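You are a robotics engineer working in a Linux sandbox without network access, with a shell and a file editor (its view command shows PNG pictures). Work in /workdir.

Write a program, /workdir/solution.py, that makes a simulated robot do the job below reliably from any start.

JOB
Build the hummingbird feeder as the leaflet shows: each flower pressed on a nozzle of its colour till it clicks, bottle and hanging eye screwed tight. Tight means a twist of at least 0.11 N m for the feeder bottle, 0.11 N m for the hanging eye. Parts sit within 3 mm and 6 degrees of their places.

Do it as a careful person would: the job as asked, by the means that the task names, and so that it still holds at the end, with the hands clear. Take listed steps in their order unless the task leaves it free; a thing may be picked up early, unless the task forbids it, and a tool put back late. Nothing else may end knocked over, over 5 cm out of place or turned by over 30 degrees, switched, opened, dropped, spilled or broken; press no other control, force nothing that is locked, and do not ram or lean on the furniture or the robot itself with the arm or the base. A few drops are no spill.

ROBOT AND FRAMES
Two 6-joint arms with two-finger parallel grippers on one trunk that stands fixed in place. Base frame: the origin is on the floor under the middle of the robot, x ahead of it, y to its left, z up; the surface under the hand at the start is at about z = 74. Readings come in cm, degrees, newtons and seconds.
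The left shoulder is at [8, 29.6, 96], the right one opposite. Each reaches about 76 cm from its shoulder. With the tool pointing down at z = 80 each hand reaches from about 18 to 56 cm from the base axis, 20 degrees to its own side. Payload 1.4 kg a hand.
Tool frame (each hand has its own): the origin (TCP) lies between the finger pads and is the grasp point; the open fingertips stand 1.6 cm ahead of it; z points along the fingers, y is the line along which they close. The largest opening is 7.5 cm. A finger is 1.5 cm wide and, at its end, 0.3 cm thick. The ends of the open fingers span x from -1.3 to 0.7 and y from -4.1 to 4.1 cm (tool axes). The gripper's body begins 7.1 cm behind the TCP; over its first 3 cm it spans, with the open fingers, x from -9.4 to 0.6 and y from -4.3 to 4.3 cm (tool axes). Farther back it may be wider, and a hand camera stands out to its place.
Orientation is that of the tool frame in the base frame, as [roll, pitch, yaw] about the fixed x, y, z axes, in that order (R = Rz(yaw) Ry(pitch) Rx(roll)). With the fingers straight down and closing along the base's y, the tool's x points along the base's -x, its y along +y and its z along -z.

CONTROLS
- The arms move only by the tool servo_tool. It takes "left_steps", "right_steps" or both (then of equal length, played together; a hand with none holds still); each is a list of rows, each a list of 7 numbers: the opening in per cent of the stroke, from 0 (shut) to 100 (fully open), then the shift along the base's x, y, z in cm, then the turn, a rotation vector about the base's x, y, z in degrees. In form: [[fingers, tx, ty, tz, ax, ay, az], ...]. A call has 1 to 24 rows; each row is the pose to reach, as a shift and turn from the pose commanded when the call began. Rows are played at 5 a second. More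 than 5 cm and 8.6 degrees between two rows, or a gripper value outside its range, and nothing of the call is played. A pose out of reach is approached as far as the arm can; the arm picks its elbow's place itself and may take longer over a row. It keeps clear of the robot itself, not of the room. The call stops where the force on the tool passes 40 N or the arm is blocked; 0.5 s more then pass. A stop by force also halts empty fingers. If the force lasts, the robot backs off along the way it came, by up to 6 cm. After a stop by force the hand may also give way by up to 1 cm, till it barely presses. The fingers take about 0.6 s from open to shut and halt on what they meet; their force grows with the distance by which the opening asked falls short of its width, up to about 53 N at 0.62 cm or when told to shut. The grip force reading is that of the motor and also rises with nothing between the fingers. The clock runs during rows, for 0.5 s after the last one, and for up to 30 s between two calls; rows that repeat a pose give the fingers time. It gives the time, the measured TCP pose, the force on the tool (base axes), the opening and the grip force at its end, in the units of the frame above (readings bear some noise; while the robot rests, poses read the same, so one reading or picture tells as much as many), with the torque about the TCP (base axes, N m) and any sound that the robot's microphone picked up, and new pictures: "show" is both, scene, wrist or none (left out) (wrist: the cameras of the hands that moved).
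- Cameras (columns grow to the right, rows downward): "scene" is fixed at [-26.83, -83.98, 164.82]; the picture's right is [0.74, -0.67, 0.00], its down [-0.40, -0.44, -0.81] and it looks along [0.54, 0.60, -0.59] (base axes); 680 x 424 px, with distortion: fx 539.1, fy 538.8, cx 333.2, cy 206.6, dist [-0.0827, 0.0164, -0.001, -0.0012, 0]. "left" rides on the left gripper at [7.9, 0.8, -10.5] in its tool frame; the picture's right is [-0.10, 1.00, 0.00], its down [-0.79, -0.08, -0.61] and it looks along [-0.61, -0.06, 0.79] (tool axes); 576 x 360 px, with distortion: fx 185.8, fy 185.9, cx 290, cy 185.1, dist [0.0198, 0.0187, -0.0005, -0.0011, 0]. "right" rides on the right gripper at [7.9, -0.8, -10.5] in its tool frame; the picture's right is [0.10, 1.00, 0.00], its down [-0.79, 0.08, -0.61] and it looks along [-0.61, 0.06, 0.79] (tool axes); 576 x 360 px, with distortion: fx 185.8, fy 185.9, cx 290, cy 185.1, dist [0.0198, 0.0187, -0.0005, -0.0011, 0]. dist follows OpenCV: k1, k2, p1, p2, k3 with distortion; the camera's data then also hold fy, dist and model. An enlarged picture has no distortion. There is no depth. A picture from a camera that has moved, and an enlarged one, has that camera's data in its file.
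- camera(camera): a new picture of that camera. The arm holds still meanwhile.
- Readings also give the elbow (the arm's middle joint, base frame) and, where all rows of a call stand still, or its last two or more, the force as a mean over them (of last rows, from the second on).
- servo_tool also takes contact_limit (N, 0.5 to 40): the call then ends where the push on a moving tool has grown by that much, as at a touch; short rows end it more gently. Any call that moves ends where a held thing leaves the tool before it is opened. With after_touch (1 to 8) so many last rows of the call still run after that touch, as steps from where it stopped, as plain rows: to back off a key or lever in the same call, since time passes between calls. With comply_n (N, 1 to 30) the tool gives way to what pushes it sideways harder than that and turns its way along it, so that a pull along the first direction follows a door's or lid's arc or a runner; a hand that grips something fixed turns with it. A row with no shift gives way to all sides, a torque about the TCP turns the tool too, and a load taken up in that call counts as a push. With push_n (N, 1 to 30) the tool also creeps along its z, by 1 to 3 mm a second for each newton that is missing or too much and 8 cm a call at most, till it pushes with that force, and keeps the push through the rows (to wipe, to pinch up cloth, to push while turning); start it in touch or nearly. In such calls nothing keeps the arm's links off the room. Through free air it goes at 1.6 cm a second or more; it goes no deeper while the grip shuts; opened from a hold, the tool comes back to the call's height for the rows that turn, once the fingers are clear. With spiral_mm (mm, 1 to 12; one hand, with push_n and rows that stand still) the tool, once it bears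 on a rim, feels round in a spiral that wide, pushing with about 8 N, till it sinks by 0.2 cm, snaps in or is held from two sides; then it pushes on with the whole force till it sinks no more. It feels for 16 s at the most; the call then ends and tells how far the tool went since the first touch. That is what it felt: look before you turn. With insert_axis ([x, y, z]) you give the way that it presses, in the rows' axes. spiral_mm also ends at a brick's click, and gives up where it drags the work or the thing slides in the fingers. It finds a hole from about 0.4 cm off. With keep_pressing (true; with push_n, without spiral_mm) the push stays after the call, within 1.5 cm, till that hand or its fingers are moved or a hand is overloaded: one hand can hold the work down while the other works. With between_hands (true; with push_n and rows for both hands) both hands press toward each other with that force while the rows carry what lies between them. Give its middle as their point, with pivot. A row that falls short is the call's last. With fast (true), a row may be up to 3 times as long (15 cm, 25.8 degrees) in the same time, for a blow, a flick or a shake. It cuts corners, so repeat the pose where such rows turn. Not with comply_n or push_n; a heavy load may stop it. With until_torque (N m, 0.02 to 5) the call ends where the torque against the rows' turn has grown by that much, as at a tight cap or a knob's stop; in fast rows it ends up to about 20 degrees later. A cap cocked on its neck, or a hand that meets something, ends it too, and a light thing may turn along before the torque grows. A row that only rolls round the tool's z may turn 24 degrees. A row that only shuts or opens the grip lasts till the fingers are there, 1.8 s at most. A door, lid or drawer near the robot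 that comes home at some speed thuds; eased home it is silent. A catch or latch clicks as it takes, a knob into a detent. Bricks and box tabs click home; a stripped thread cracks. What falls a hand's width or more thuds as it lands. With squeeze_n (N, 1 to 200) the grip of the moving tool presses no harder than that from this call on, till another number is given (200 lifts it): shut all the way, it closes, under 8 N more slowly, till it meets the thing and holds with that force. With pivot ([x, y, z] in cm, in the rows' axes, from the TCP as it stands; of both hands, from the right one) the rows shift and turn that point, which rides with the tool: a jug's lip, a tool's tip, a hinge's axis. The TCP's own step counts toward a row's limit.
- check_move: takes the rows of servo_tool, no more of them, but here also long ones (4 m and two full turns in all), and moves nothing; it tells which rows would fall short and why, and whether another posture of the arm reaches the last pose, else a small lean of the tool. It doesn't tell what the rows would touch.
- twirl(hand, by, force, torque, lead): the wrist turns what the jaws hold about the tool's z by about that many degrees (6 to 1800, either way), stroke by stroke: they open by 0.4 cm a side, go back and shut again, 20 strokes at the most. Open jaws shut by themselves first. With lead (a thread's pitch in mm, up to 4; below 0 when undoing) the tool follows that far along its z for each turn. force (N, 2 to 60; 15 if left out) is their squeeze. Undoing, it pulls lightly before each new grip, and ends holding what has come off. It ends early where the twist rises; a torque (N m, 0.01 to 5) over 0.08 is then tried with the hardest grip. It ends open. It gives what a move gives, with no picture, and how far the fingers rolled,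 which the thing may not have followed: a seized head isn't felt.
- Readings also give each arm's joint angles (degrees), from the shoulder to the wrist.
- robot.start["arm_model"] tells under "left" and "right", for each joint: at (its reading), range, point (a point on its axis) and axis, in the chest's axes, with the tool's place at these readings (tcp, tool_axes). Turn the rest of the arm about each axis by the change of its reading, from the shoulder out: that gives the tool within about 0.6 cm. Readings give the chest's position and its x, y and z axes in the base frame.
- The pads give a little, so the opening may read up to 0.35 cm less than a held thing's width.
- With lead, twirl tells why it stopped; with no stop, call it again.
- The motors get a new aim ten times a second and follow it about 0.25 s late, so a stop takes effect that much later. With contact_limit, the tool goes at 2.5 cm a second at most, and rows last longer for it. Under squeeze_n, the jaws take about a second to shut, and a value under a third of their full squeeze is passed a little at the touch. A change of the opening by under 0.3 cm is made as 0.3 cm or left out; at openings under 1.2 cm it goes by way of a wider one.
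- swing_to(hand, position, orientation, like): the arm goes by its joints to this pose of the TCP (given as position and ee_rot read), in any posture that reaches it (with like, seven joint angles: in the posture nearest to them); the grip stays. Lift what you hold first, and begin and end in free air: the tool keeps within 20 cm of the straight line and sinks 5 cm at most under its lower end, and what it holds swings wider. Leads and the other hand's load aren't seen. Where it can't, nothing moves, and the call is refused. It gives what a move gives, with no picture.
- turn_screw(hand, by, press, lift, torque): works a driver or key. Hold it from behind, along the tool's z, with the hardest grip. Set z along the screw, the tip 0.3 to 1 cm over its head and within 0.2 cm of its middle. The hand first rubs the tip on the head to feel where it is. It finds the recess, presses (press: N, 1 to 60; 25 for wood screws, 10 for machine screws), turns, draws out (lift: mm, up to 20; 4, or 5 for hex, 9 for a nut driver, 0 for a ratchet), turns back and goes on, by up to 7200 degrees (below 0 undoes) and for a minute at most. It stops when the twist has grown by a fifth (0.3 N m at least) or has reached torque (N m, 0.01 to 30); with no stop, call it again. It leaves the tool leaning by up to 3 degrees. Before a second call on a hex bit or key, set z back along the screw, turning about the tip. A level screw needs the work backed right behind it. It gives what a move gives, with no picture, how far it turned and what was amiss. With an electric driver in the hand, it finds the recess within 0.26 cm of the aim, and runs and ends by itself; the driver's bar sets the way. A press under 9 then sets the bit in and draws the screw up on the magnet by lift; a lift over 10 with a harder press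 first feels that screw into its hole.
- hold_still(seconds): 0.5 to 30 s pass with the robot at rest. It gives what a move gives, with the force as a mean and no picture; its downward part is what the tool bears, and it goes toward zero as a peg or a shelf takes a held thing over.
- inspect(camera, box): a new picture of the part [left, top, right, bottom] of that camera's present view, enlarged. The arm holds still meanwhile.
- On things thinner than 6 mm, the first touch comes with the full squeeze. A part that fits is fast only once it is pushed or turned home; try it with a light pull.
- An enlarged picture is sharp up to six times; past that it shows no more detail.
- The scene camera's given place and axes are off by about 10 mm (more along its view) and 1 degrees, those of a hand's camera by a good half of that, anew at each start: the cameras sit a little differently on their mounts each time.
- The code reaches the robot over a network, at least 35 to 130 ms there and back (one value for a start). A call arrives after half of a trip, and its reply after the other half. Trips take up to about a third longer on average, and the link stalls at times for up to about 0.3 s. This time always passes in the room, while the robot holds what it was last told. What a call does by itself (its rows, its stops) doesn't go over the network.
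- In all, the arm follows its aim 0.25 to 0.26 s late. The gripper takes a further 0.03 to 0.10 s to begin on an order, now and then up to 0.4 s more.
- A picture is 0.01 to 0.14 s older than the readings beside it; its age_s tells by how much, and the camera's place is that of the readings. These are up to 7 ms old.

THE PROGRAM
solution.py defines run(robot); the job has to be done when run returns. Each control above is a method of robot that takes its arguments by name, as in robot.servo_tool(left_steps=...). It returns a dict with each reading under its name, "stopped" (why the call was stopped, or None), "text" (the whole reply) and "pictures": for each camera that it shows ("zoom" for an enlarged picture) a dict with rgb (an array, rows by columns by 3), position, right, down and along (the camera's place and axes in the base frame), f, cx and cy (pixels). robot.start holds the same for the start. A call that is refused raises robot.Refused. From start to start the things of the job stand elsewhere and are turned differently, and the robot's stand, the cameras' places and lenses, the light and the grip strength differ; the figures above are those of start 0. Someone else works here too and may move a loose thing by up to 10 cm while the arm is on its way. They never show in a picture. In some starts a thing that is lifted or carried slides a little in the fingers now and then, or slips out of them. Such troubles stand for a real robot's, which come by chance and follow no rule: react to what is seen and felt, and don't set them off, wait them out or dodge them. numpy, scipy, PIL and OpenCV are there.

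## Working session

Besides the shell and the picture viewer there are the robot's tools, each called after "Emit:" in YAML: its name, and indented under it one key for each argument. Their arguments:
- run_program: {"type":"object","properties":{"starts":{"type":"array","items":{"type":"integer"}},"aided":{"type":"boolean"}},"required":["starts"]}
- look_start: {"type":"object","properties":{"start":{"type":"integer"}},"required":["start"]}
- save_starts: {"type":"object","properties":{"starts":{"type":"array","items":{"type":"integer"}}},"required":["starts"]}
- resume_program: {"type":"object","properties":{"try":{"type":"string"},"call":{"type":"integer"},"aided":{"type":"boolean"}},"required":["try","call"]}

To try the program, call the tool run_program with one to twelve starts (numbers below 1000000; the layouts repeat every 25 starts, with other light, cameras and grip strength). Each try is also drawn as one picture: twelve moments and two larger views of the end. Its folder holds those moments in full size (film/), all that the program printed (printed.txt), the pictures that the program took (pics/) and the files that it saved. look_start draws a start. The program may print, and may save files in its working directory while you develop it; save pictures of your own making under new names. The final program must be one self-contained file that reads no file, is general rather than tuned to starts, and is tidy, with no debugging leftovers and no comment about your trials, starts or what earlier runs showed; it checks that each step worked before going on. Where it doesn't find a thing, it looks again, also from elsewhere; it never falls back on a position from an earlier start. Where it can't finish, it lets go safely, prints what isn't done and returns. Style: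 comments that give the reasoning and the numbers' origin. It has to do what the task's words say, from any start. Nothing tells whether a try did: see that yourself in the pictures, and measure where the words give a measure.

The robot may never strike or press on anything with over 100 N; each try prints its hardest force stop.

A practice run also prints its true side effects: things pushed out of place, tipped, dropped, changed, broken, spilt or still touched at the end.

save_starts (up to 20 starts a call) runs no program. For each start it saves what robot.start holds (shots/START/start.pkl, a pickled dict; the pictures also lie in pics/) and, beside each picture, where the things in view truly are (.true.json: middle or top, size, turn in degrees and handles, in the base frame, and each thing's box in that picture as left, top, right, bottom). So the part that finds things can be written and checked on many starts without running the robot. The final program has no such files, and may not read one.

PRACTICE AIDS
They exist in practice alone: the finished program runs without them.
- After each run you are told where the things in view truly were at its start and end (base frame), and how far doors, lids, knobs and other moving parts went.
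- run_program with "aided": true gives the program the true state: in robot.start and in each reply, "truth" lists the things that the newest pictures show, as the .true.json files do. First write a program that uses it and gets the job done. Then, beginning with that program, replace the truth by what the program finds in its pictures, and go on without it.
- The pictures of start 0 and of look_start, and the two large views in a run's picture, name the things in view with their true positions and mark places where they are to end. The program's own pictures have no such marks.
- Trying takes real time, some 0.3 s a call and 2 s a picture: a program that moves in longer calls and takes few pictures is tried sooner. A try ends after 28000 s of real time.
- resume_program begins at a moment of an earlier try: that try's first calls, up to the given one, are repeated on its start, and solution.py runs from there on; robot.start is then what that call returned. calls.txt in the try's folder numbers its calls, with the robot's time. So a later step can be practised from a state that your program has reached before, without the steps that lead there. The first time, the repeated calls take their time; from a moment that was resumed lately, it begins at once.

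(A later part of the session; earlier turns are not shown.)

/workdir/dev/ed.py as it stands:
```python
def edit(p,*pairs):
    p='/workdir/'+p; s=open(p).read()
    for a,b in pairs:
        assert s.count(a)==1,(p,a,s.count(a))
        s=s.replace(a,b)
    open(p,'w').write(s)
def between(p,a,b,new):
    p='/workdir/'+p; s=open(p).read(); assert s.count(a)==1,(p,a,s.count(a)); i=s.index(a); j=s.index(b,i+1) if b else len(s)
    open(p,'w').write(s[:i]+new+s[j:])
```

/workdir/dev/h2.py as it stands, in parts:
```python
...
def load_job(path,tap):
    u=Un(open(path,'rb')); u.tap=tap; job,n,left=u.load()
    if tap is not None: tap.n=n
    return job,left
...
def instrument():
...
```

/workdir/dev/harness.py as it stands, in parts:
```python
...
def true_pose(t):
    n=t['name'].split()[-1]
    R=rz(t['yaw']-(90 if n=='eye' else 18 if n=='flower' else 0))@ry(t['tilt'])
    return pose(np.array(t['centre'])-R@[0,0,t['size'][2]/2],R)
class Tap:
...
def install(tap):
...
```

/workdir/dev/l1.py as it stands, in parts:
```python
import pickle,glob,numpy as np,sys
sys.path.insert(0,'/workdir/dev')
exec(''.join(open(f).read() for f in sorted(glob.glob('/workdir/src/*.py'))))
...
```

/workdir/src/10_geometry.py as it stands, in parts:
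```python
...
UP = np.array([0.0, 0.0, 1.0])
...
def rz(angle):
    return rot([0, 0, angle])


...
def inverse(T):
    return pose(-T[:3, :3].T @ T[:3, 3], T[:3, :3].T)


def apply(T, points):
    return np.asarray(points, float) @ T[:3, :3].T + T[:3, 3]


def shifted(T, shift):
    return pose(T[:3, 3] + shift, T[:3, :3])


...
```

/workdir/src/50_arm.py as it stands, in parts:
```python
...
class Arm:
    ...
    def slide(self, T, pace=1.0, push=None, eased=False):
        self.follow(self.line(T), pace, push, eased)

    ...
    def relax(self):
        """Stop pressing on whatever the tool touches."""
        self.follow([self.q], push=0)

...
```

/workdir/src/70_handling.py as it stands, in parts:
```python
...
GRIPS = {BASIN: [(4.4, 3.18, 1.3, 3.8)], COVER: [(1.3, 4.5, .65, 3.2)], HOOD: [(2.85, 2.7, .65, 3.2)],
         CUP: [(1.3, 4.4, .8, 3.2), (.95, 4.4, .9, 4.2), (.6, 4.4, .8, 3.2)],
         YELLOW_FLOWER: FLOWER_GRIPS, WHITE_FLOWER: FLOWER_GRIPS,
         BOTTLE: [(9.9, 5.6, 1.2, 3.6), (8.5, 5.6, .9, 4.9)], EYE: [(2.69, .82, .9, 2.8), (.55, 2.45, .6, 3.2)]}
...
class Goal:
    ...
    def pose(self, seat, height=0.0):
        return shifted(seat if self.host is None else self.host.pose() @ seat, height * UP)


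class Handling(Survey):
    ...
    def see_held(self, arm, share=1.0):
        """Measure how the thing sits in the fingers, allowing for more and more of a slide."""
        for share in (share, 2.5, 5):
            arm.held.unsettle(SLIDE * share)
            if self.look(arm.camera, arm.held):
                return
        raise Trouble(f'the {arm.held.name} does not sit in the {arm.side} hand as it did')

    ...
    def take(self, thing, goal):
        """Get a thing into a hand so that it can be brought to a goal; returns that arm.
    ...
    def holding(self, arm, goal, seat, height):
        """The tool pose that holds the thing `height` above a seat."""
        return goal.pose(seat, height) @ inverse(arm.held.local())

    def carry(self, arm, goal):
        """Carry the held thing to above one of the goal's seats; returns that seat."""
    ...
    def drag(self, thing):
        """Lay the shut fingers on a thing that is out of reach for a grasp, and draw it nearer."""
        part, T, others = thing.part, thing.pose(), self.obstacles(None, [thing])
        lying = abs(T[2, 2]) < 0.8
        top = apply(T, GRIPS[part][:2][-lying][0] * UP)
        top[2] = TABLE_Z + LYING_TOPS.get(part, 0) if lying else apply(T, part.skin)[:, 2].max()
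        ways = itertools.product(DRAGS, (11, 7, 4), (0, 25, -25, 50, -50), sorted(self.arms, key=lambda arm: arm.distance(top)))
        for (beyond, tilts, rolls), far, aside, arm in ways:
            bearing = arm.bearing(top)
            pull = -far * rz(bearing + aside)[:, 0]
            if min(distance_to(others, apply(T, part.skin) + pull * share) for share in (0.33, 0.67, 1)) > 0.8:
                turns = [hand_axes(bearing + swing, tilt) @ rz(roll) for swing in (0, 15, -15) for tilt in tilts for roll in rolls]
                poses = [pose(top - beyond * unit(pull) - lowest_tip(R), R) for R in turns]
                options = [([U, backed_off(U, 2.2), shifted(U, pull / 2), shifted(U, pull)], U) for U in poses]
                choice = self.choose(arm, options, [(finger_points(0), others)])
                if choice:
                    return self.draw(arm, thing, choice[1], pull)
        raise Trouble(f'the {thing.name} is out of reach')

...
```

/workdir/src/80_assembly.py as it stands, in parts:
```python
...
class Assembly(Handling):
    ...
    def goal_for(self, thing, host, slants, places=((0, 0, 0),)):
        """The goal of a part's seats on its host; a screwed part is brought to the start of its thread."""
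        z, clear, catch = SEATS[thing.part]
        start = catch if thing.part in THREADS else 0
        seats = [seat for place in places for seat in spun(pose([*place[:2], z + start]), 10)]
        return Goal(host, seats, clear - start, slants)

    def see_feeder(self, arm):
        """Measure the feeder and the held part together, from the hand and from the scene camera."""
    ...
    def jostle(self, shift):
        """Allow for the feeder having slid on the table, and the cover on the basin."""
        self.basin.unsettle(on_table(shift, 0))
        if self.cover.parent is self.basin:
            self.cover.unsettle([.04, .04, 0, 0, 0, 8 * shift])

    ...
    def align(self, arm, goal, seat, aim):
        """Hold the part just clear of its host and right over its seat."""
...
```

```bash
cd /workdir; dev/lg 034_start110 "^$" 210 | sed -n '/\[718\] carry/,/\[746\] touch_on/p'
```

```text
  [718] carry right  q[ 80  24 103  77 -55  61] tilt57 slid[-0.08  0.02  0.37  1.63 -0.52 -0.22]
      fit[719] right hanging eye n122 q0.67 s0.9 d[ 0.02 -0.   -0.06 -1.3  -0.11 -0.36] sd[0.15 0.09 0.18] -> [0.03 0.02 0.08]
      fit[720] right hood n56 q0.79 s1.0 d[-0.09 -0.03  0.08 -0.05  0.01  0.  ] sd[0.15 0.15 0.15] -> [0.04 0.03 0.1 ]
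      fit[720] right basin n18 q0.50 s0.2 d[ 0.02 -0.01 -0.01 -0.03 -0.04  0.  ] sd[0.1  0.1  0.15] -> [0.06 0.09 0.14]
      fit[720] right ant cup n51 q0.47 s0.5 d[-0.01  0.03  0.03 -0.06 -0.02  0.  ] sd[0.07 0.07 0.11] -> [0.04 0.03 0.11]
      fit[720] right bottle n0 q0.00 s0.0 d[0. 0. 0. 0. 0. 0.] sd[0.07 0.07 0.13] -> 0
      fit[720] right hanging eye n57 q0.78 s0.6 d[ 0.02  0.01  0.01 -0.04  0.07 -0.09] sd[0.05 0.05 0.09] -> [0.04 0.03 0.08]
      fit[721] scene basin n227 q0.88 s0.6 d[ 0.01  0.07 -0.1   0.01  0.01 -0.  ] sd[0.04 0.14 0.26] -> [0.01 0.04 0.08]
      fit[721] scene hood n149 q0.85 s0.4 d[-0.01 -0.02  0.02  0.01  0.03  0.  ] sd[0.04 0.14 0.22] -> [0.02 0.09 0.15]
      fit[721] scene bottle n62 q0.75 s0.3 d[ 0.    0.03 -0.04  0.04  0.04  0.  ] sd[0.04 0.14 0.23] -> [0.03 0.12 0.21]
      fit[721] scene ant cup n171 q0.77 s1.0 d[ 0.01 -0.09  0.1   0.04  0.04  0.  ] sd[0.04 0.14 0.21] -> [0.02 0.11 0.17]
      fit[721] scene hanging eye n85 q0.74 s0.8 d[-0.02  0.07  0.    0.21  0.05 -0.13] sd[0.09 0.16 0.23] -> [0.03 0.14 0.2 ]
   [722] r n7 at[26.08 -5.72 96.58] off[ 0.33 -0.13  0.47] F[1.1, -1.9, 1.0] T[-0.08, -0.04, 0.04] g2.24  
   [723] r n8 at[26.05 -5.48 96.88] off[0.32 0.04 0.72] F[1.1, -2.2, -0.2] T[-0.03, -0.02, 0.07] g2.24  
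      fit[724] right hanging eye n125 q0.61 s0.4 d[ 0.   -0.01 -0.02 -0.1  -0.11  0.14] sd[0.05 0.04 0.08] -> [0.02 0.02 0.06]
      fit[725] right hood n58 q0.86 s0.8 d[-0.06  0.01  0.08  0.03  0.    0.  ] sd[0.1  0.1  0.12] -> [0.03 0.03 0.09]
      fit[725] right basin n16 q0.50 s0.4 d[ 0.04 -0.01 -0.02 -0.02 -0.08  0.  ] sd[0.09 0.09 0.14] -> [0.06 0.09 0.13]
      fit[725] right ant cup n37 q0.51 s0.4 d[ 0.01  0.02  0.02 -0.02  0.03  0.  ] sd[0.06 0.06 0.1 ] -> [0.04 0.03 0.1 ]
      fit[725] right bottle n0 q0.00 s0.0 d[0. 0. 0. 0. 0. 0.] sd[0.06 0.06 0.12] -> 0
      fit[725] right hanging eye n62 q0.81 s0.5 d[ 0.02 -0.    0.   -0.03  0.01 -0.03] sd[0.04 0.04 0.07] -> [0.03 0.02 0.06]
      fit[726] scene basin n227 q0.85 s0.5 d[ 0.01  0.06 -0.11 -0.03 -0.06  0.  ] sd[0.04 0.14 0.26] -> [0.01 0.04 0.08]
      fit[726] scene hood n149 q0.83 s0.5 d[-0.02 -0.01  0.02 -0.04  0.01  0.  ] sd[0.04 0.14 0.22] -> [0.02 0.09 0.15]
      fit[726] scene bottle n55 q0.85 s0.3 d[-0.    0.03 -0.04  0.03  0.02  0.  ] sd[0.04 0.14 0.23] -> [0.03 0.12 0.22]
      fit[726] scene ant cup n157 q0.68 s1.0 d[-0.   -0.1   0.13  0.03  0.    0.  ] sd[0.04 0.14 0.21] -> [0.02 0.11 0.18]
      fit[726] scene hanging eye n85 q0.82 s0.9 d[-0.02  0.05  0.    0.21  0.12 -0.01] sd[0.07 0.15 0.21] -> [0.03 0.14 0.2 ]
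   [727] r n8 at[25.99 -5.57 96.89] off[ 0.28 -0.04  0.75] F[1.2, 0.0, 1.4] T[-0.11, -0.05, 0.07] g2.24  
      fit[728] right hanging eye n125 q0.67 s0.3 d[ 0.01 -0.01 -0.01 -0.03 -0.04  0.03] sd[0.05 0.04 0.07] -> [0.02 0.02 0.05]
      fit[729] right hood n58 q0.84 s0.9 d[-0.06  0.03  0.05  0.06  0.03  0.  ] sd[0.08 0.08 0.11] -> [0.03 0.03 0.08]
      fit[729] right basin n16 q0.38 s0.3 d[ 0.02 -0.01 -0.01 -0.01 -0.04  0.  ] sd[0.09 0.09 0.13] -> [0.06 0.09 0.13]
      fit[729] right ant cup n38 q0.76 s0.3 d[ 0.    0.01  0.01 -0.01  0.02  0.  ] sd[0.06 0.06 0.09] -> [0.03 0.03 0.09]
      fit[729] right bottle n0 q0.00 s0.0 d[0. 0. 0. 0. 0. 0.] sd[0.06 0.06 0.11] -> 0
      fit[729] right hanging eye n62 q0.82 s0.6 d[ 0.02 -0.    0.   -0.04  0.01 -0.03] sd[0.04 0.04 0.07] -> [0.03 0.02 0.06]
      fit[730] scene basin n227 q0.85 s0.4 d[ 0.01  0.04 -0.07 -0.02 -0.03  0.  ] sd[0.04 0.14 0.26] -> [0.01 0.04 0.08]
      fit[730] scene hood n149 q0.83 s0.4 d[-0.01 -0.01  0.02 -0.01  0.02  0.  ] sd[0.04 0.14 0.22] -> [0.02 0.09 0.15]
      fit[730] scene bottle n55 q0.85 s0.2 d[-0.    0.02 -0.02  0.01 -0.01 -0.  ] sd[0.04 0.14 0.23] -> [0.03 0.12 0.22]
      fit[730] scene ant cup n153 q0.80 s1.0 d[ 0.01 -0.07  0.08  0.03  0.04  0.  ] sd[0.04 0.14 0.21] -> [0.02 0.11 0.17]
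      fit[730] scene hanging eye n85 q0.72 s0.8 d[-0.01  0.05 -0.    0.13  0.07 -0.04] sd[0.06 0.14 0.21] -> [0.03 0.14 0.2 ]
  [730] align right    off[ 0.04 -0.05  0.75] err[-0.04 -0.14 -0.25] tilt1
   [731] r n9 at[25.97 -5.55 95.9 ] off[ 0.27 -0.    0.83] F[0.7, 1.1, 2.9] T[-0.05, 0.1, -0.06] g2.21  
   [732] r n11 at[25.68 -5.7  96.72] off[-0.03 -0.25 -0.76] F[0.4, -1.0, -1.7] T[0.02, 0.08, -0.02] g2.21  
      fit[733] right hood n58 q0.86 s2.9 d[-1.05  0.33  0.08 -0.56 -1.61  0.01] sd[0.38 0.38 0.51] -> [0.05 0.05 0.12]
      fit[733] right basin n21 q0.52 s0.1 d[ 0.01 -0.01 -0.   -0.05 -0.03 -0.  ] sd[0.16 0.18 0.18] -> [0.07 0.15 0.17]
      fit[733] right ant cup n68 q0.47 s1.5 d[-0.07  0.13  0.04 -0.78 -0.36 -0.03] sd[0.1  0.11 0.15] -> [0.03 0.03 0.14]
      fit[733] right bottle n12 q0.42 s0.5 d[-0.    0.01 -0.   -0.28 -0.18 -0.01] sd[0.08 0.07 0.16] -> [0.08 0.07 0.16]
      fit[733] right hanging eye n61 q0.76 s0.4 d[ 0.01  0.   -0.   -0.04 -0.01 -0.02] sd[0.04 0.04 0.06] -> [0.03 0.02 0.06]
      fit[734] scene basin n256 q0.75 s2.5 d[-0.35  0.21 -0.17  0.34  1.51 -0.01] sd[0.17 0.22 0.31] -> [0.01 0.05 0.1 ]
      fit[734] scene hood n146 q0.81 s0.6 d[ 0.   -0.03 -0.03  0.14  0.06  0.  ] sd[0.07 0.16 0.25] -> [0.02 0.09 0.16]
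      fit[734] scene bottle n44 q0.84 s0.5 d[ 0.01  0.04 -0.05  0.07  0.   -0.  ] sd[0.04 0.15 0.25] -> [0.03 0.13 0.24]
      fit[734] scene ant cup n123 q0.73 s1.3 d[ 0.03 -0.1   0.13  0.04  0.16  0.  ] sd[0.05 0.15 0.23] -> [0.02 0.13 0.2 ]
      fit[734] scene hanging eye n90 q0.73 s1.2 d[-0.04  0.08 -0.03  0.16  0.01 -0.12] sd[0.07 0.15 0.21] -> [0.03 0.14 0.2 ]
  [734] touch_on right    False off[-0.33 -0.14  0.57] F[0.4, -1.0, -1.7] err[-1.05  0.18 -0.23] tilt2
   [735] r n2 at[25.74 -5.58 97.02] off[-0.02 -0.19 -0.54] F[1.1, 1.0, -0.9] T[0.06, 0.04, -0.06] g2.21  
      fit[736] right hanging eye n125 q0.54 s0.4 d[ 0.   -0.01 -0.02 -0.42 -0.27  0.29] sd[0.14 0.09 0.16] -> [0.03 0.02 0.08]
      fit[737] right hood n56 q0.81 s2.6 d[-0.94  0.33  0.03 -0.02 -0.   -0.02] sd[0.38 0.39 0.12] -> [0.05 0.04 0.09]
      fit[737] right basin n19 q0.26 s0.3 d[ 0.03 -0.01 -0.02 -0.01 -0.06 -0.  ] sd[0.1  0.1  0.14] -> [0.07 0.1  0.13]
      fit[737] right ant cup n59 q0.56 s0.7 d[-0.05  0.02  0.04 -0.01 -0.08 -0.  ] sd[0.08 0.07 0.1 ] -> [0.03 0.03 0.09]
      fit[737] right bottle n0 q0.00 s0.0 d[0. 0. 0. 0. 0. 0.] sd[0.07 0.06 0.12] -> 0
      fit[737] right hanging eye n60 q0.79 s0.5 d[ 0.02 -0.    0.   -0.02  0.03 -0.1 ] sd[0.05 0.05 0.09] -> [0.04 0.03 0.08]
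      fit[738] scene basin n222 q0.88 s0.9 d[ 0.01  0.11 -0.23 -0.01 -0.01  0.  ] sd[0.1  0.17 0.26] -> [0.01 0.04 0.08]
      fit[738] scene hood n147 q0.83 s0.7 d[-0.03 -0.01  0.03 -0.    0.02  0.  ] sd[0.06 0.15 0.22] -> [0.02 0.09 0.15]
      fit[738] scene bottle n54 q0.82 s0.3 d[ 0.    0.03 -0.04  0.05  0.   -0.  ] sd[0.04 0.14 0.23] -> [0.03 0.12 0.22]
      fit[738] scene ant cup n140 q0.76 s0.7 d[ 0.02 -0.06  0.09 -0.01  0.07  0.  ] sd[0.05 0.14 0.21] -> [0.02 0.11 0.18]
      fit[738] scene hanging eye n87 q0.80 s0.8 d[-0.    0.04 -0.01  0.35  0.14 -0.04] sd[0.06 0.15 0.22] -> [0.03 0.14 0.2 ]
   [739] r n7 at[25.05 -5.21 96.7 ] off[0.24 0.03 0.57] F[0.7, 1.3, 1.5] T[-0.07, -0.06, 0.07] g2.21  
      fit[740] right hanging eye n125 q0.67 s0.5 d[ 0.01 -0.01 -0.02  0.11 -0.17 -0.06] sd[0.05 0.04 0.07] -> [0.02 0.02 0.05]
      fit[741] right hood n59 q0.85 s1.1 d[-0.08  0.02  0.07  0.04  0.03  0.  ] sd[0.09 0.09 0.11] -> [0.03 0.03 0.08]
      fit[741] right basin n16 q0.38 s0.2 d[ 0.02 -0.01 -0.01 -0.02 -0.03  0.  ] sd[0.09 0.09 0.13] -> [0.06 0.08 0.13]
      fit[741] right ant cup n40 q0.72 s1.0 d[ 0.03  0.04  0.03 -0.06  0.06  0.01] sd[0.06 0.06 0.09] -> [0.03 0.03 0.09]
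      fit[741] right bottle n0 q0.00 s0.0 d[0. 0. 0. 0. 0. 0.] sd[0.06 0.06 0.11] -> 0
      fit[741] right hanging eye n62 q0.85 s0.4 d[ 0.01 -0.    0.   -0.02  0.03 -0.03] sd[0.04 0.04 0.07] -> [0.03 0.02 0.06]
      fit[742] scene basin n222 q0.89 s0.7 d[ 0.02  0.09 -0.17 -0.03 -0.    0.  ] sd[0.04 0.14 0.26] -> [0.01 0.04 0.08]
      fit[742] scene hood n150 q0.85 s0.8 d[-0.02 -0.    0.    0.01  0.05  0.  ] sd[0.04 0.14 0.22] -> [0.02 0.09 0.15]
      fit[742] scene bottle n52 q0.80 s0.4 d[ 0.01  0.04 -0.05  0.05 -0.    0.  ] sd[0.04 0.14 0.23] -> [0.03 0.12 0.22]
      fit[742] scene ant cup n153 q0.79 s0.7 d[ 0.   -0.06  0.09  0.06  0.08  0.  ] sd[0.04 0.14 0.21] -> [0.02 0.11 0.17]
      fit[742] scene hanging eye n85 q0.83 s1.1 d[-0.01  0.06  0.02  0.17  0.13 -0.13] sd[0.06 0.15 0.21] -> [0.02 0.14 0.2 ]
  [742] align right    off[-0.01 -0.01  0.55] err[ 0.01 -0.21 -0.25] tilt0
   [743] r n8 at[25.03 -5.13 95.89] off[ 0.08 -0.04  0.54] F[0.9, 0.5, 1.6] T[-0.01, 0.1, -0.07] g2.21  
   [744] r n11 at[25.01 -5.07 97.25] off[ 0.1  -0.19 -0.48] F[0.6, 0.1, -1.9] T[0.1, 0.05, -0.05] g2.21  
      fit[745] right hood n56 q0.96 s0.9 d[-0.2   0.28  0.12 -0.34 -0.41  0.  ] sd[0.38 0.38 0.51] -> [0.04 0.05 0.13]
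      fit[745] right basin n16 q0.56 s0.1 d[-0.01  0.02  0.01  0.11  0.05 -0.  ] sd[0.18 0.18 0.18] -> [0.06 0.16 0.18]
      fit[745] right ant cup n47 q0.49 s0.2 d[-0.01  0.01  0.03 -0.05 -0.03 -0.  ] sd[0.09 0.11 0.15] -> [0.04 0.03 0.13]
      fit[745] right bottle n0 q0.00 s0.0 d[0. 0. 0. 0. 0. 0.] sd[0.06 0.07 0.16] -> 0
      fit[745] right hanging eye n58 q0.80 s0.5 d[ 0.02 -0.    0.    0.02  0.02 -0.03] sd[0.04 0.04 0.06] -> [0.03 0.02 0.06]
      fit[746] scene basin n220 q0.86 s1.2 d[-0.03  0.17 -0.28  0.28  0.35 -0.  ] sd[0.13 0.21 0.31] -> [0.01 0.05 0.1 ]
      fit[746] scene hood n150 q0.87 s0.3 d[ 0.02  0.01 -0.02 -0.01  0.09 -0.  ] sd[0.07 0.16 0.25] -> [0.02 0.09 0.16]
      fit[746] scene bottle n58 q0.76 s0.4 d[ 0.01  0.02 -0.03  0.04  0.05  0.  ] sd[0.04 0.15 0.25] -> [0.03 0.13 0.24]
      fit[746] scene ant cup n165 q0.77 s0.8 d[-0.   -0.09  0.08  0.06  0.04 -0.  ] sd[0.05 0.15 0.23] -> [0.02 0.12 0.19]
      fit[746] scene hanging eye n84 q0.81 s0.8 d[-0.01  0.05 -0.02  0.15  0.06 -0.12] sd[0.07 0.16 0.21] -> [0.03 0.14 0.2 ]
  [746] touch_on right    False off[-0.05  0.18  1.12] F[0.6, 0.1, -1.9] err[-0.26  0.09 -0.18] tilt1
```

```bash
cd /workdir; dev/ov 034_start110 3 560 727-745
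```

```text
12 
```

View /workdir/pics/a.png

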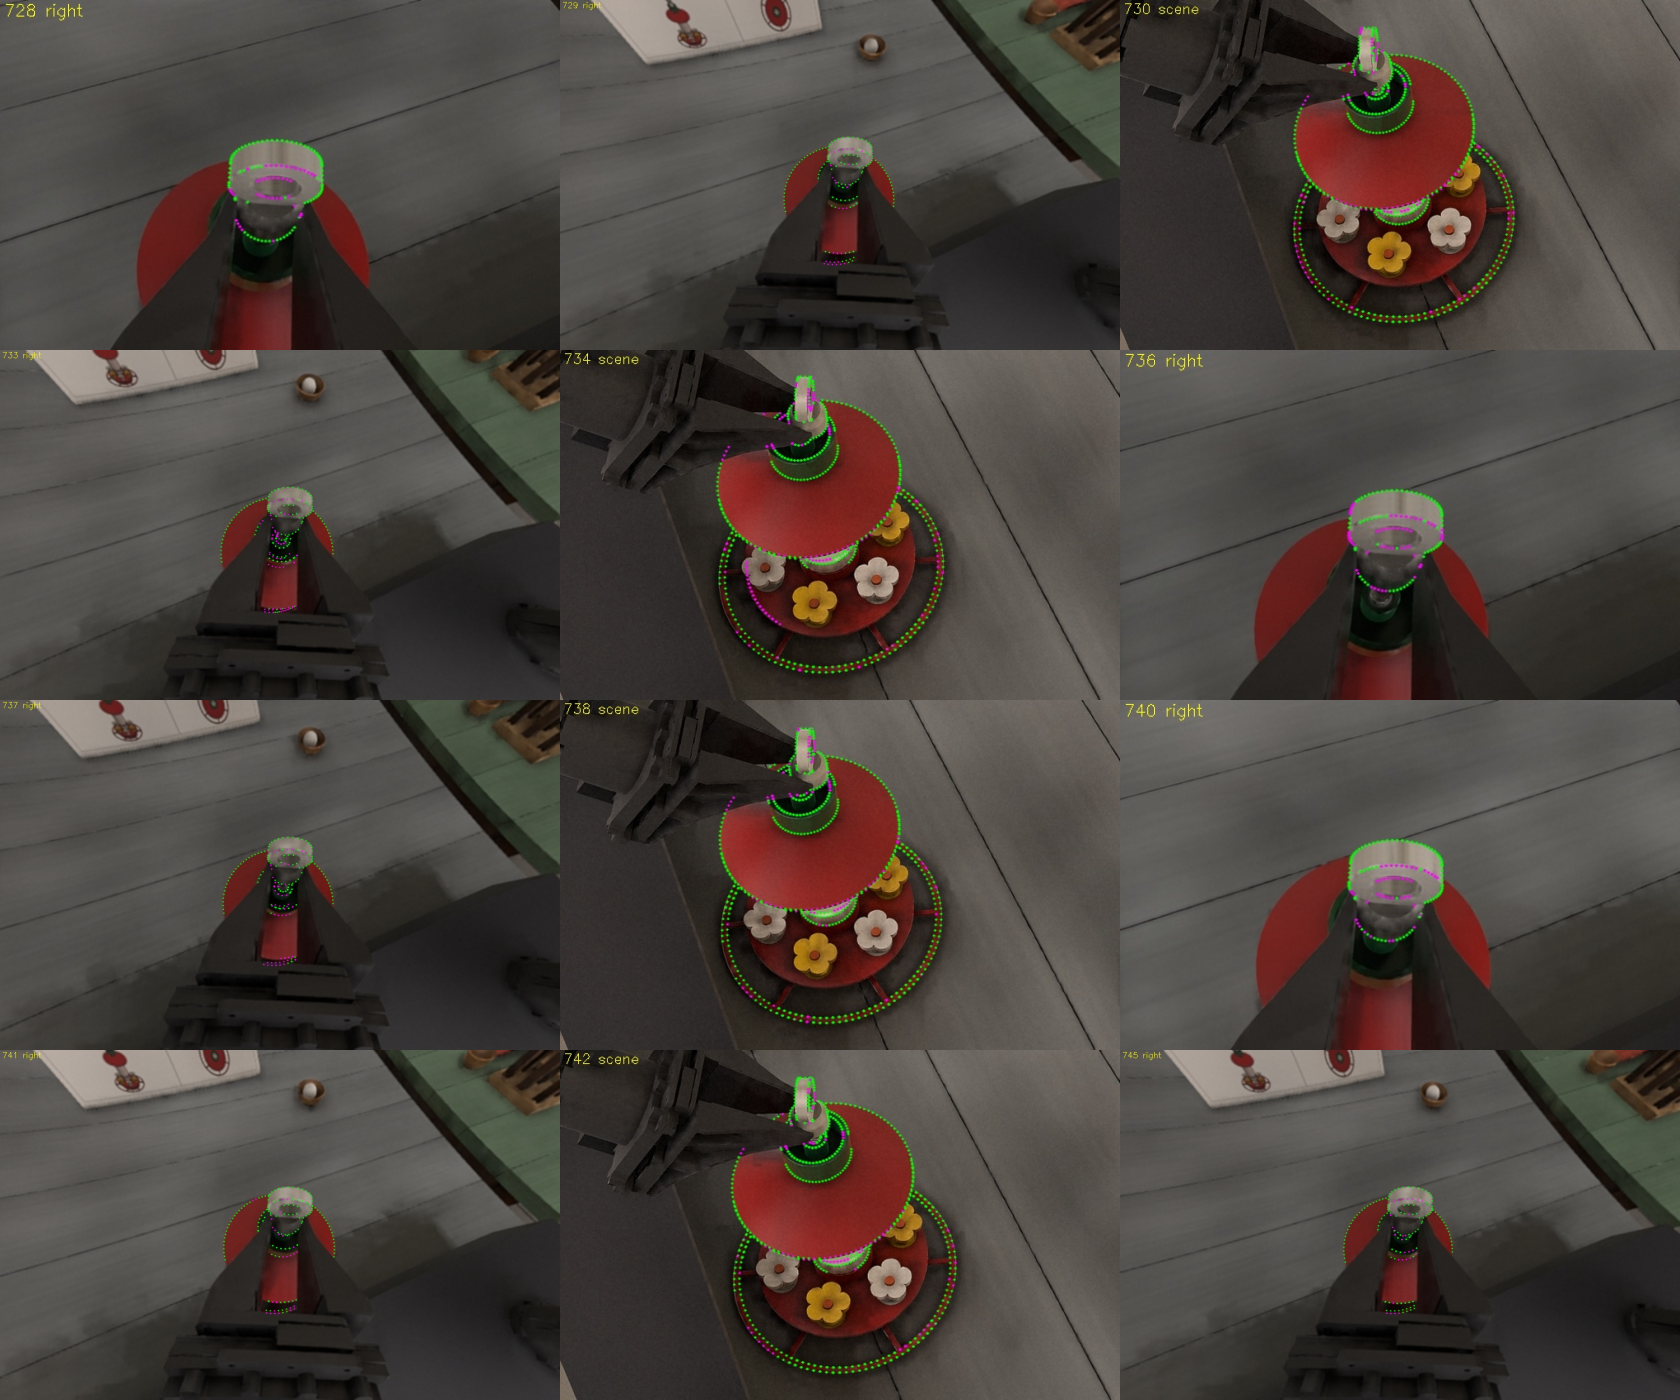

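```bash
cd /workdir; cat > /tmp/e.py <<'E'
import sys; sys.path.insert(0,'/workdir/dev')
from ed import *
edit('src/70_handling.py',("top = apply(T, GRIPS[part][:2][-lying][0] * UP)","top = apply(T, GRIPS[part][1 if lying else 0][0] * UP)"))
E
python3 /tmp/e.py
grep -h "^DONE\|^STEP" runs/034_start10[027]/log.txt | tail -50 | cut -c1-60 | paste - - ; grep "DONE ant" runs/034_start1*/log.txt
dev/sm 034_start105 "STEP hanging" 170
cat > dev/m1.py <<'E'
def tr(tap):
    g=lambda n:next((t for t in tap.truth if n in t['name']),None)
    e,b,s=g('eye'),g('bottle'),g('basin')
    E,B=true_pose(e),true_pose(b)
    return f"eye{e['centre']} t{e['tilt']} y{e['yaw']} bot{b['centre']} t{b['tilt']} y{b['yaw']} rel{apply(inverse(B),E[:3,3])}"
def experiment(robot):
    tap=Tap(robot); install(tap); instrument(); VERBOSE[0]=False
    job,left=load_job('/workdir/runs/034_start110/cp_ant_cup.pkl',tap)
    thing=job.eye; goal=job.goal_for(thing,job.bottle,(-88,88))
    arm=job.take(thing,goal); seat=job.carry(arm,goal)
    for trial in range(4):
        print('TRIAL',trial)
        job.see_held(arm); job.align(arm,goal,seat,np.zeros(3)); print('  T',tr(tap))
        for h in (.3,0,-.3,-.6):
            arm.slide(job.holding(arm,goal,seat,h),.25,0,eased=True); print('  T down',h,tr(tap))
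        if trial%2:
            arm.slide(arm.pose(),.5,6); print('  T push',tr(tap))
            ax=thing.place; T=arm.pose()
            for a in (-8,-16,-24):
                arm.slide(pose(ax,rz(a))@pose(-ax)@T,1,6); print('  T turn',a,tr(tap))
            arm.relax()
        low=arm.pose()
        for h in (.2,.4,.6,.8,1,1.3,1.6):
            arm.slide(shifted(low,h*UP),.4,0,eased=True); print('  T up',h,tr(tap))
        job.jostle(.5); job.see_feeder(arm)
E
dev/mk m1.py
```

```text
STEP finding the parts call 0 clock 0	DONE finding the parts call 59
STEP basin call 59 clock 83.1	DONE basin call 93
STEP cover call 93 clock 138.2	DONE cover call 131
STEP yellow flower 1 call 131 clock 189.9	DONE yellow flower 1 call 163
STEP yellow flower 2 call 163 clock 232.7	DONE yellow flower 2 call 208
STEP yellow flower 3 call 208 clock 295.0	DONE yellow flower 3 call 233
STEP white flower 1 call 233 clock 331.5	DONE white flower 1 call 259
STEP white flower 2 call 259 clock 368.9	DONE white flower 2 call 288
STEP white flower 3 call 288 clock 412.9	STEP finding the parts call 0 clock 0
DONE finding the parts call 29	STEP basin call 29 clock 54.9
DONE basin call 52	STEP cover call 52 clock 93.0
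DONE cover call 82	STEP yellow flower 1 call 82 clock 136.6
DONE yellow flower 1 call 111	STEP yellow flower 2 call 111 clock 175.6
DONE yellow flower 2 call 143	STEP yellow flower 3 call 143 clock 223.5
STEP finding the parts call 0 clock 0	DONE finding the parts call 29
STEP basin call 29 clock 46.7	DONE basin call 54
STEP cover call 54 clock 83.1	DONE cover call 91
STEP yellow flower 1 call 91 clock 135.0	DONE yellow flower 1 call 115
STEP yellow flower 2 call 115 clock 167.6	DONE yellow flower 2 call 163
STEP yellow flower 3 call 163 clock 248.0	
runs/034_start104/log.txt:DONE ant cup call 553
runs/034_start105/log.txt:DONE ant cup call 525
runs/034_start110/log.txt:DONE ant cup call 503
STEP hanging eye call 525 clock 849.2
  [525] fetch hanging eye
  [525] pick right hanging eye slant107 tilt0 at[ 43 -12  76]
  [532] close_on right hanging eye slant107 tilt1 at[ 43 -12  76] gap 2.23
  [536] carry right  q[-10  30 113  32  -2 -61] tilt1 slid[-0.18 -0.07  0.12  1.3  -0.52  2.2 ]
  [544] set_down right   
  [544] pick right hanging eye slant70 tilt38 at[ 40 -33  76]
  [551] close_on right hanging eye slant70 tilt38 at[ 40 -33  76] gap 2.45
  [555] carry right  q[ 43 -40 157 -10  -3   3] tilt70 slid[-0.13  0.01  0.19 -1.25 -0.12  0.78]
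  [568] align right    off[0.01 0.03 0.52] err[0.09 0.16 0.02] tilt1
  [574] touch_on right    True off[0.18 0.25 0.03] F[0.6, 0.4, 3.2] err[0.24 0.35 0.03] tilt0
  [581] height_of right hanging eye 0.79 err[-0.09  0.16 -0.01] tilt0
  [581] regrip right hanging eye
  [587] close_on right hanging eye slant0 tilt1 at[30 -9 98] gap 0.78
  [595] stroke right hanging eye bottle  push10 [0.04, 0.05, 0.06, 0.04, 0.08] z97.67 1106/203
  [595] regrip right hanging eye
  [602] close_on right hanging eye slant-0 tilt0 at[29 -9 98] gap 0.78
  [610] stroke right hanging eye bottle  push10 [0.04, 0.04, 0.08, 0.1, 0.06] z98.05 1106/385
  [610] regrip right hanging eye
  [616] close_on right hanging eye slant0 tilt0 at[29 -9 98] gap 0.78
  [624] stroke right hanging eye bottle  push10 [0.03, 0.05, 0.08, 0.05, 0.07] z97.68 1106/560
  [624] regrip right hanging eye
  [630] close_on right hanging eye slant0 tilt0 at[30 -9 98] gap 0.78
  [638] stroke right hanging eye bottle  push10 [0.03, 0.07, 0.07, 0.06, 0.07] z97.33 1106/742
  [638] regrip right hanging eye
  [644] close_on right hanging eye slant0 tilt0 at[30 -9 98] gap 0.78
  [652] stroke right hanging eye bottle  push10 [0.04, 0.08, 0.06, 0.04, 0.06] z97.61 1106/924
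  [652] regrip right hanging eye
  [658] close_on right hanging eye slant0 tilt0 at[30 -9 98] gap 0.75
  [666] stroke right hanging eye bottle  push10 [0.01, 0.06, 0.05, 0.18, 0.2] z97.22 1106/1099
  [666] regrip right hanging eye
  [672] close_on right hanging eye slant-0 tilt0 at[30 -9 97] gap 0.78
  [680] stroke right hanging eye bottle  push18 [0.25, 0.21, 0.25, 0.3, 0.24] z97.22 1106/1281
  [680] tighten right hanging eye bottle twist 0.190
  [686] height_of right hanging eye 0.08 err[0.02 0.05 0.08] tilt0
END left: [] calls 688 clock 1107.9
stat {'route': [65.0, 6.0], 'servo_tool': [452.0, 2059.0], 'inspect': [146.0, 126.0], 'fit': [1617.0, 88.0], 'camera': [90.0, 68.0]} real 2382
```

Emit:
resume_program:
  try: "034_start110"
  call: 503
  aided: true

```text
start 110: the program ran to its end; ended at 928 s after 64 calls; force stops 0; side effects: feeder eye is still touched; picture: runs/035_start110/film.png
truly, at the start (base frame, cm): feeder basin middle [34.2, 1.1, 76.7], turned -49.0 degrees; feeder cover middle [63.6, 5.3, 74.9], turned 80.0 degrees; rain hood middle [63.2, -15.2, 75.7], turned -91.0 degrees; ant cup middle [42.8, -22.2, 75.0], turned -12.0 degrees; yellow feeder flower middle [58.8, 18.0, 75.0], turned -136.0 degrees; white feeder flower middle [32.9, 17.4, 75.0], turned -37.0 degrees; yellow feeder flower middle [56.0, 31.7, 75.0], turned 20.0 degrees; white feeder flower middle [28.5, 37.0, 75.0], turned 98.0 degrees; yellow feeder flower middle [50.8, 41.0, 75.0], turned -179.0 degrees; white feeder flower middle [67.6, 35.3, 75.0], turned 25.0 degrees; feeder bottle middle [38.5, -34.3, 76.8], turned 39.0 degrees; hanging eye middle [51.7, -10.0, 74.9], turned -126.0 degrees; table football ball middle [63.6, -29.8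, 76.3], turned 59.0 degrees; small wooden dish middle [63.8, -30.2, 75.4], turned -109.0 degrees
truly, at the end (base frame, cm): feeder basin middle [36.8, -18.9, 76.7], turned -124.0 degrees; feeder cover middle [36.8, -18.9, 77.5], turned -14.0 degrees; rain hood middle [36.8, -19.0, 90.5], turned -79.0 degrees; ant cup middle [36.8, -19.0, 93.2], turned 70.0 degrees; yellow feeder flower middle [35.5, -14.2, 78.0], turned 38.0 degrees; white feeder flower middle [32.1, -17.7, 78.0], turned -127.0 degrees; yellow feeder flower middle [33.4, -22.4, 78.0], turned -85.0 degrees; yellow feeder flower middle [41.6, -20.1, 78.0], turned 126.0 degrees; white feeder flower middle [38.1, -23.6, 78.0], turned -77.0 degrees; feeder bottle middle [36.8, -18.9, 86.7], turned -14.0 degrees; hanging eye middle [34.7, -12.3, 99.6], turned -63.0 degrees; table football ball middle [63.6, -29.8, 76.3], turned 59.0 degrees; small wooden dish middle [63.8, -30.2, 75.4], turned -109.0 degrees; corner post middle [40.3, -84.4, 80.3], turned 0.0 degrees
Traceback (most recent call last):
  File "solution.py", line 2201, in run
    try: experiment(robot)
         ~~~~~~~~~~^^^^^^^
  File "solution.py", line 2297, in experiment
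    job.jostle(.5); job.see_feeder(arm)
                    ~~~~~~~~~~~~~~^^^^^
  File "solution.py", line 1795, in see_feeder
    raise Trouble('the feeder is not where it was')
<run_path>.Trouble: the feeder is not where it was
```

```bash
cd /workdir; dev/lg 035 "^$" 170 | sed -n '/align/,$p'
```

```text
  [529] align left    off[ 0.09 -0.02  0.84] err[-0.08 -0.16 -0.26] tilt1
  T eye[30.4, -8.8, 98.1] t1 y-44.0 bot[30.3, -8.8, 86.7] t0 y1.0 rel[ 0.12  0.02 17.7 ]
   [530] l n6 at[30.36 -8.3  96.76] off[0.22 0.19 0.66] F[0.6, 0.9, 0.2] T[0.08, -0.03, 0.01] g2.31  
  T down 0.3 eye[30.3, -8.9, 97.6] t0 y-44.0 bot[30.3, -8.8, 86.7] t0 y1.0 rel[-0.  -0.1 17.2]
   [531] l n6 at[30.36 -8.28 96.39] off[0.22 0.2  0.59] F[0.9, 0.2, 0.9] T[0.07, -0.04, 0.0] g2.31  
  T down 0 eye[30.3, -8.8, 97.3] t0 y-44.0 bot[30.3, -8.8, 86.7] t0 y1.0 rel[ 0.   0.  16.9]
   [532] l n6 at[30.38 -8.29 96.29] off[0.25 0.19 0.79] F[-0.4, 1.2, 1.6] T[0.08, -0.04, -0.02] g2.31  
  T down -0.3 eye[30.3, -8.9, 97.2] t0 y-44.0 bot[30.3, -8.8, 86.7] t0 y1.0 rel[-0.  -0.1 16.8]
   [533] l n6 at[30.42 -8.34 96.09] off[0.29 0.14 0.9 ] F[1.4, 0.1, 2.7] T[0.14, 0.0, -0.05] g2.31  
  T down -0.6 eye[30.3, -8.9, 97.0] t0 y-44.0 bot[30.3, -8.9, 86.7] t0 y1.0 rel[ 0.   0.  16.6]
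   [534] l n7 at[30.35 -8.33 96.13] off[0.19 0.24 0.05] F[-6.8, 3.6, -1.1] T[-0.07, 0.02, -0.02] g2.31  
  T up 0.2 eye[30.3, -8.9, 97.0] t0 y-44.0 bot[30.3, -8.9, 86.7] t0 y1.0 rel[ 0.   0.  16.6]
   [535] l n8 at[30.35 -8.28 96.19] off[ 0.21  0.27 -1.18] F[-0.3, 1.1, -3.9] T[-0.09, 0.06, 0.02] g2.31  
  T up 0.4 eye[30.3, -8.8, 97.0] t0 y-44.0 bot[30.3, -8.8, 86.8] t0 y1.0 rel[ 0.   0.  16.5]
   [536] l n5 at[30.35 -8.27 96.19] off[ 0.22  0.27 -1.38] F[-1.3, 1.1, -4.7] T[-0.09, 0.04, 0.0] g2.31  
  T up 0.6 eye[30.3, -8.8, 97.0] t0 y-44.0 bot[30.3, -8.8, 86.8] t0 y1.0 rel[ 0.   0.  16.5]
   [537] l n5 at[30.31 -8.24 96.25] off[ 0.18  0.3  -1.53] F[-0.8, 0.6, -2.9] T[0.07, -0.14, -0.01] g2.31  
  T up 0.8 eye[30.2, -8.8, 97.0] t1 y-44.0 bot[30.3, -8.7, 86.8] t0 y1.0 rel[-0.08 -0.07 16.5 ]
   [538] l n5 at[30.3  -8.27 96.91] off[ 0.18  0.28 -1.06] F[-0.5, 0.1, -1.8] T[0.04, -0.12, -0.01] g2.31  
  T up 1 eye[30.2, -8.8, 97.7] t0 y-44.0 bot[30.3, -8.6, 86.7] t0 y1.0 rel[-0.1 -0.2 17.3]
   [539] l n5 at[30.3  -8.28 97.12] off[ 0.18  0.25 -1.14] F[-0.4, 0.0, -2.4] T[0.08, -0.12, -0.05] g2.31  
  T up 1.3 eye[30.2, -8.8, 98.0] t0 y-44.0 bot[30.3, -8.6, 86.7] t0 y1.0 rel[-0.1 -0.2 17.6]
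   [540] l n5 at[30.33 -8.31 97.52] off[ 0.21  0.23 -1.05] F[-0.2, 0.7, -2.0] T[0.06, -0.17, -0.02] g2.31  
  T up 1.6 eye[30.2, -8.9, 98.4] t0 y-44.0 bot[30.3, -8.6, 86.7] t0 y1.0 rel[-0.11 -0.3  18.  ]
TRIAL 1
   [546] l n8 at[30.46 -8.08 97.16] off[0.27 0.21 0.7 ] F[0.2, 1.3, 1.6] T[0.03, -0.01, -0.04] g2.31  
  [549] align left    off[-0.01 -0.03  0.81] err[-0.13 -0.12 -0.19] tilt0
  T eye[30.4, -8.6, 98.0] t0 y-44.0 bot[30.3, -8.6, 86.7] t0 y1.0 rel[ 0.1 -0.  17.6]
   [550] l n7 at[30.39 -8.04 96.61] off[0.21 0.13 0.85] F[-0.2, 0.9, 1.3] T[-0.02, 0.04, -0.04] g2.31  
  T down 0.3 eye[30.4, -8.6, 97.5] t0 y-44.0 bot[30.3, -8.6, 86.7] t0 y1.0 rel[ 0.1 -0.  17.1]
   [551] l n6 at[30.4  -8.05 96.38] off[0.22 0.11 0.91] F[-1.0, 0.4, 1.0] T[-0.02, 0.04, 0.0] g2.31  
  T down 0 eye[30.3, -8.6, 97.2] t0 y-44.0 bot[30.3, -8.6, 86.7] t0 y1.0 rel[ 0.   0.  16.8]
   [552] l n6 at[30.39 -8.05 96.09] off[0.21 0.11 0.93] F[1.7, 0.9, 1.6] T[0.07, -0.07, -0.03] g2.31  
  T down -0.3 eye[30.3, -8.6, 97.0] t0 y-44.0 bot[30.4, -8.6, 86.7] t0 y1.0 rel[-0.1  0.  16.6]
   [553] l n6 at[30.41 -8.06 96.03] off[0.24 0.1  1.17] F[0.8, 0.2, 1.9] T[0.08, -0.07, -0.07] g2.31  
  T down -0.6 eye[30.3, -8.6, 97.0] t0 y-44.0 bot[30.4, -8.6, 86.7] t0 y1.0 rel[-0.1  0.  16.6]
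   [554] l n4 at[30.38 -8.   95.95] off[ 0.11 -0.34  2.2 ] F[-1.3, 2.0, 2.5] T[-0.14, 0.06, 0.01] g2.31  
  T push eye[30.4, -8.6, 97.0] t0 y-44.0 bot[30.4, -8.6, 86.7] t0 y1.0 rel[ 0.   0.  16.6]
   [555] l n3 at[30.42 -8.   95.95] off[ 0.03 -0.51  3.59] F[-8.4, 4.6, 4.1] T[0.1, 0.13, 0.05] g2.31  
  T turn -8 eye[30.3, -8.5, 97.0] t0 y-51.0 bot[30.3, -8.5, 86.7] t0 y1.0 rel[ 0.   0.  16.6]
   [556] l n5 at[ 32.95 -10.48  95.74] off[ 0.24 -1.24  4.84] F[-15.3, 6.5, 6.8] T[0.33, -0.61, 0.09] g2.41  
  T turn -16 eye[32.9, -11.0, 97.1] t1 y-58.0 bot[32.8, -11.2, 86.8] t1 y-5.0 rel[-0.03  0.23 16.6 ]
   [557] l n9 at[ 34.32 -11.96  95.76] off[ 1.3  -2.38 11.14] F[-3.3, 3.1, 21.9] T[0.82, -1.12, 0.1] g2.44  
  T turn -24 eye[34.1, -12.1, 97.5] t11 y-63.0 bot[34.6, -14.0, 87.4] t11 y-15.0 rel[-2.23  1.96 16.16]
   [558] l n5 at[ 34.66 -12.15  96.37] off[ 0.1  -0.28  0.01] F[8.7, -5.0, 0.8] T[0.02, -0.02, 0.02] g2.44  
   [559] l n7 at[ 35.25 -12.56  96.4 ] off[ 0.39 -0.56  0.8 ] F[-6.1, 2.8, 0.1] T[-0.11, -0.42, 0.03] g2.44  
  T up 0.2 eye[34.9, -12.7, 97.4] t14 y-63.0 bot[35.7, -15.1, 87.5] t14 y-16.0 rel[-2.97  2.42 15.76]
   [560] l n6 at[ 34.82 -12.24  96.3 ] off[ 0.27 -0.48  0.99] F[5.3, -3.9, 1.9] T[-0.01, -0.3, 0.01] g2.44  
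  T up 0.4 eye[34.6, -12.3, 97.5] t14 y-63.0 bot[35.1, -14.7, 87.5] t14 y-17.0 rel[-2.76  2.49 15.92]
   [561] l n10 at[ 35.03 -12.13  96.42] off[ 0.17 -0.12 -1.15] F[2.4, -1.6, -2.2] T[-0.09, -0.03, -0.01] g2.44  
  T up 0.6 eye[34.7, -12.2, 97.5] t13 y-63.0 bot[35.5, -14.4, 87.5] t13 y-17.0 rel[-2.87  2.18 15.9 ]
   [562] l n7 at[ 35.04 -12.11  96.46] off[ 0.19 -0.11 -0.31] F[-5.0, 3.1, -2.3] T[-0.02, -0.15, -0.03] g2.44  
  T up 0.8 eye[34.7, -12.2, 97.5] t13 y-63.0 bot[35.6, -14.4, 87.5] t13 y-17.0 rel[-2.96  2.15 15.88]
   [563] l n5 at[ 35.09 -12.16  96.45] off[ 0.35 -0.25 -0.14] F[1.9, -1.1, 1.2] T[0.08, -0.27, -0.02] g2.44  
  T up 1 eye[34.8, -12.2, 97.5] t13 y-63.0 bot[35.6, -14.4, 87.5] t13 y-17.0 rel[-2.87  2.18 15.9 ]
   [564] l n6 at[ 34.71 -12.02  96.44] off[ 0.25 -0.33  0.5 ] F[-4.8, 2.1, -1.5] T[-0.15, -0.25, 0.0] g2.44  
  T up 1.3 eye[34.5, -12.1, 97.5] t13 y-63.0 bot[35.1, -14.4, 87.5] t13 y-18.0 rel[-2.75  2.32 15.93]
   [565] l n11 at[ 35.05 -12.29  98.46] off[ 0.2  -0.28 -0.1 ] F[-2.6, 2.0, -0.3] T[-0.1, -0.17, 0.01] g2.44  
  T up 1.6 eye[34.7, -12.3, 99.6] t16 y-63.0 bot[36.8, -18.9, 86.7] t0 y-14.0 rel[-3.22  6.26 19.28]
Traceback (most recent call last):
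  File "solution.py", line 2201, in run
    try: experiment(robot)
         ~~~~~~~~~~^^^^^^^
  File "solution.py", line 2297, in experiment
    job.jostle(.5); job.see_feeder(arm)
                    ~~~~~~~~~~~~~~^^^^^
  File "solution.py", line 1795, in see_feeder
    raise Trouble('the feeder is not where it was')
<run_path>.Trouble: the feeder is not where it was
stat {'route': [4.0, 1.0], 'servo_tool': [42.0, 268.0], 'camera': [8.0, 8.0], 'fit': [88.0, 4.0], 'inspect': [14.0, 13.0]} real 296
```

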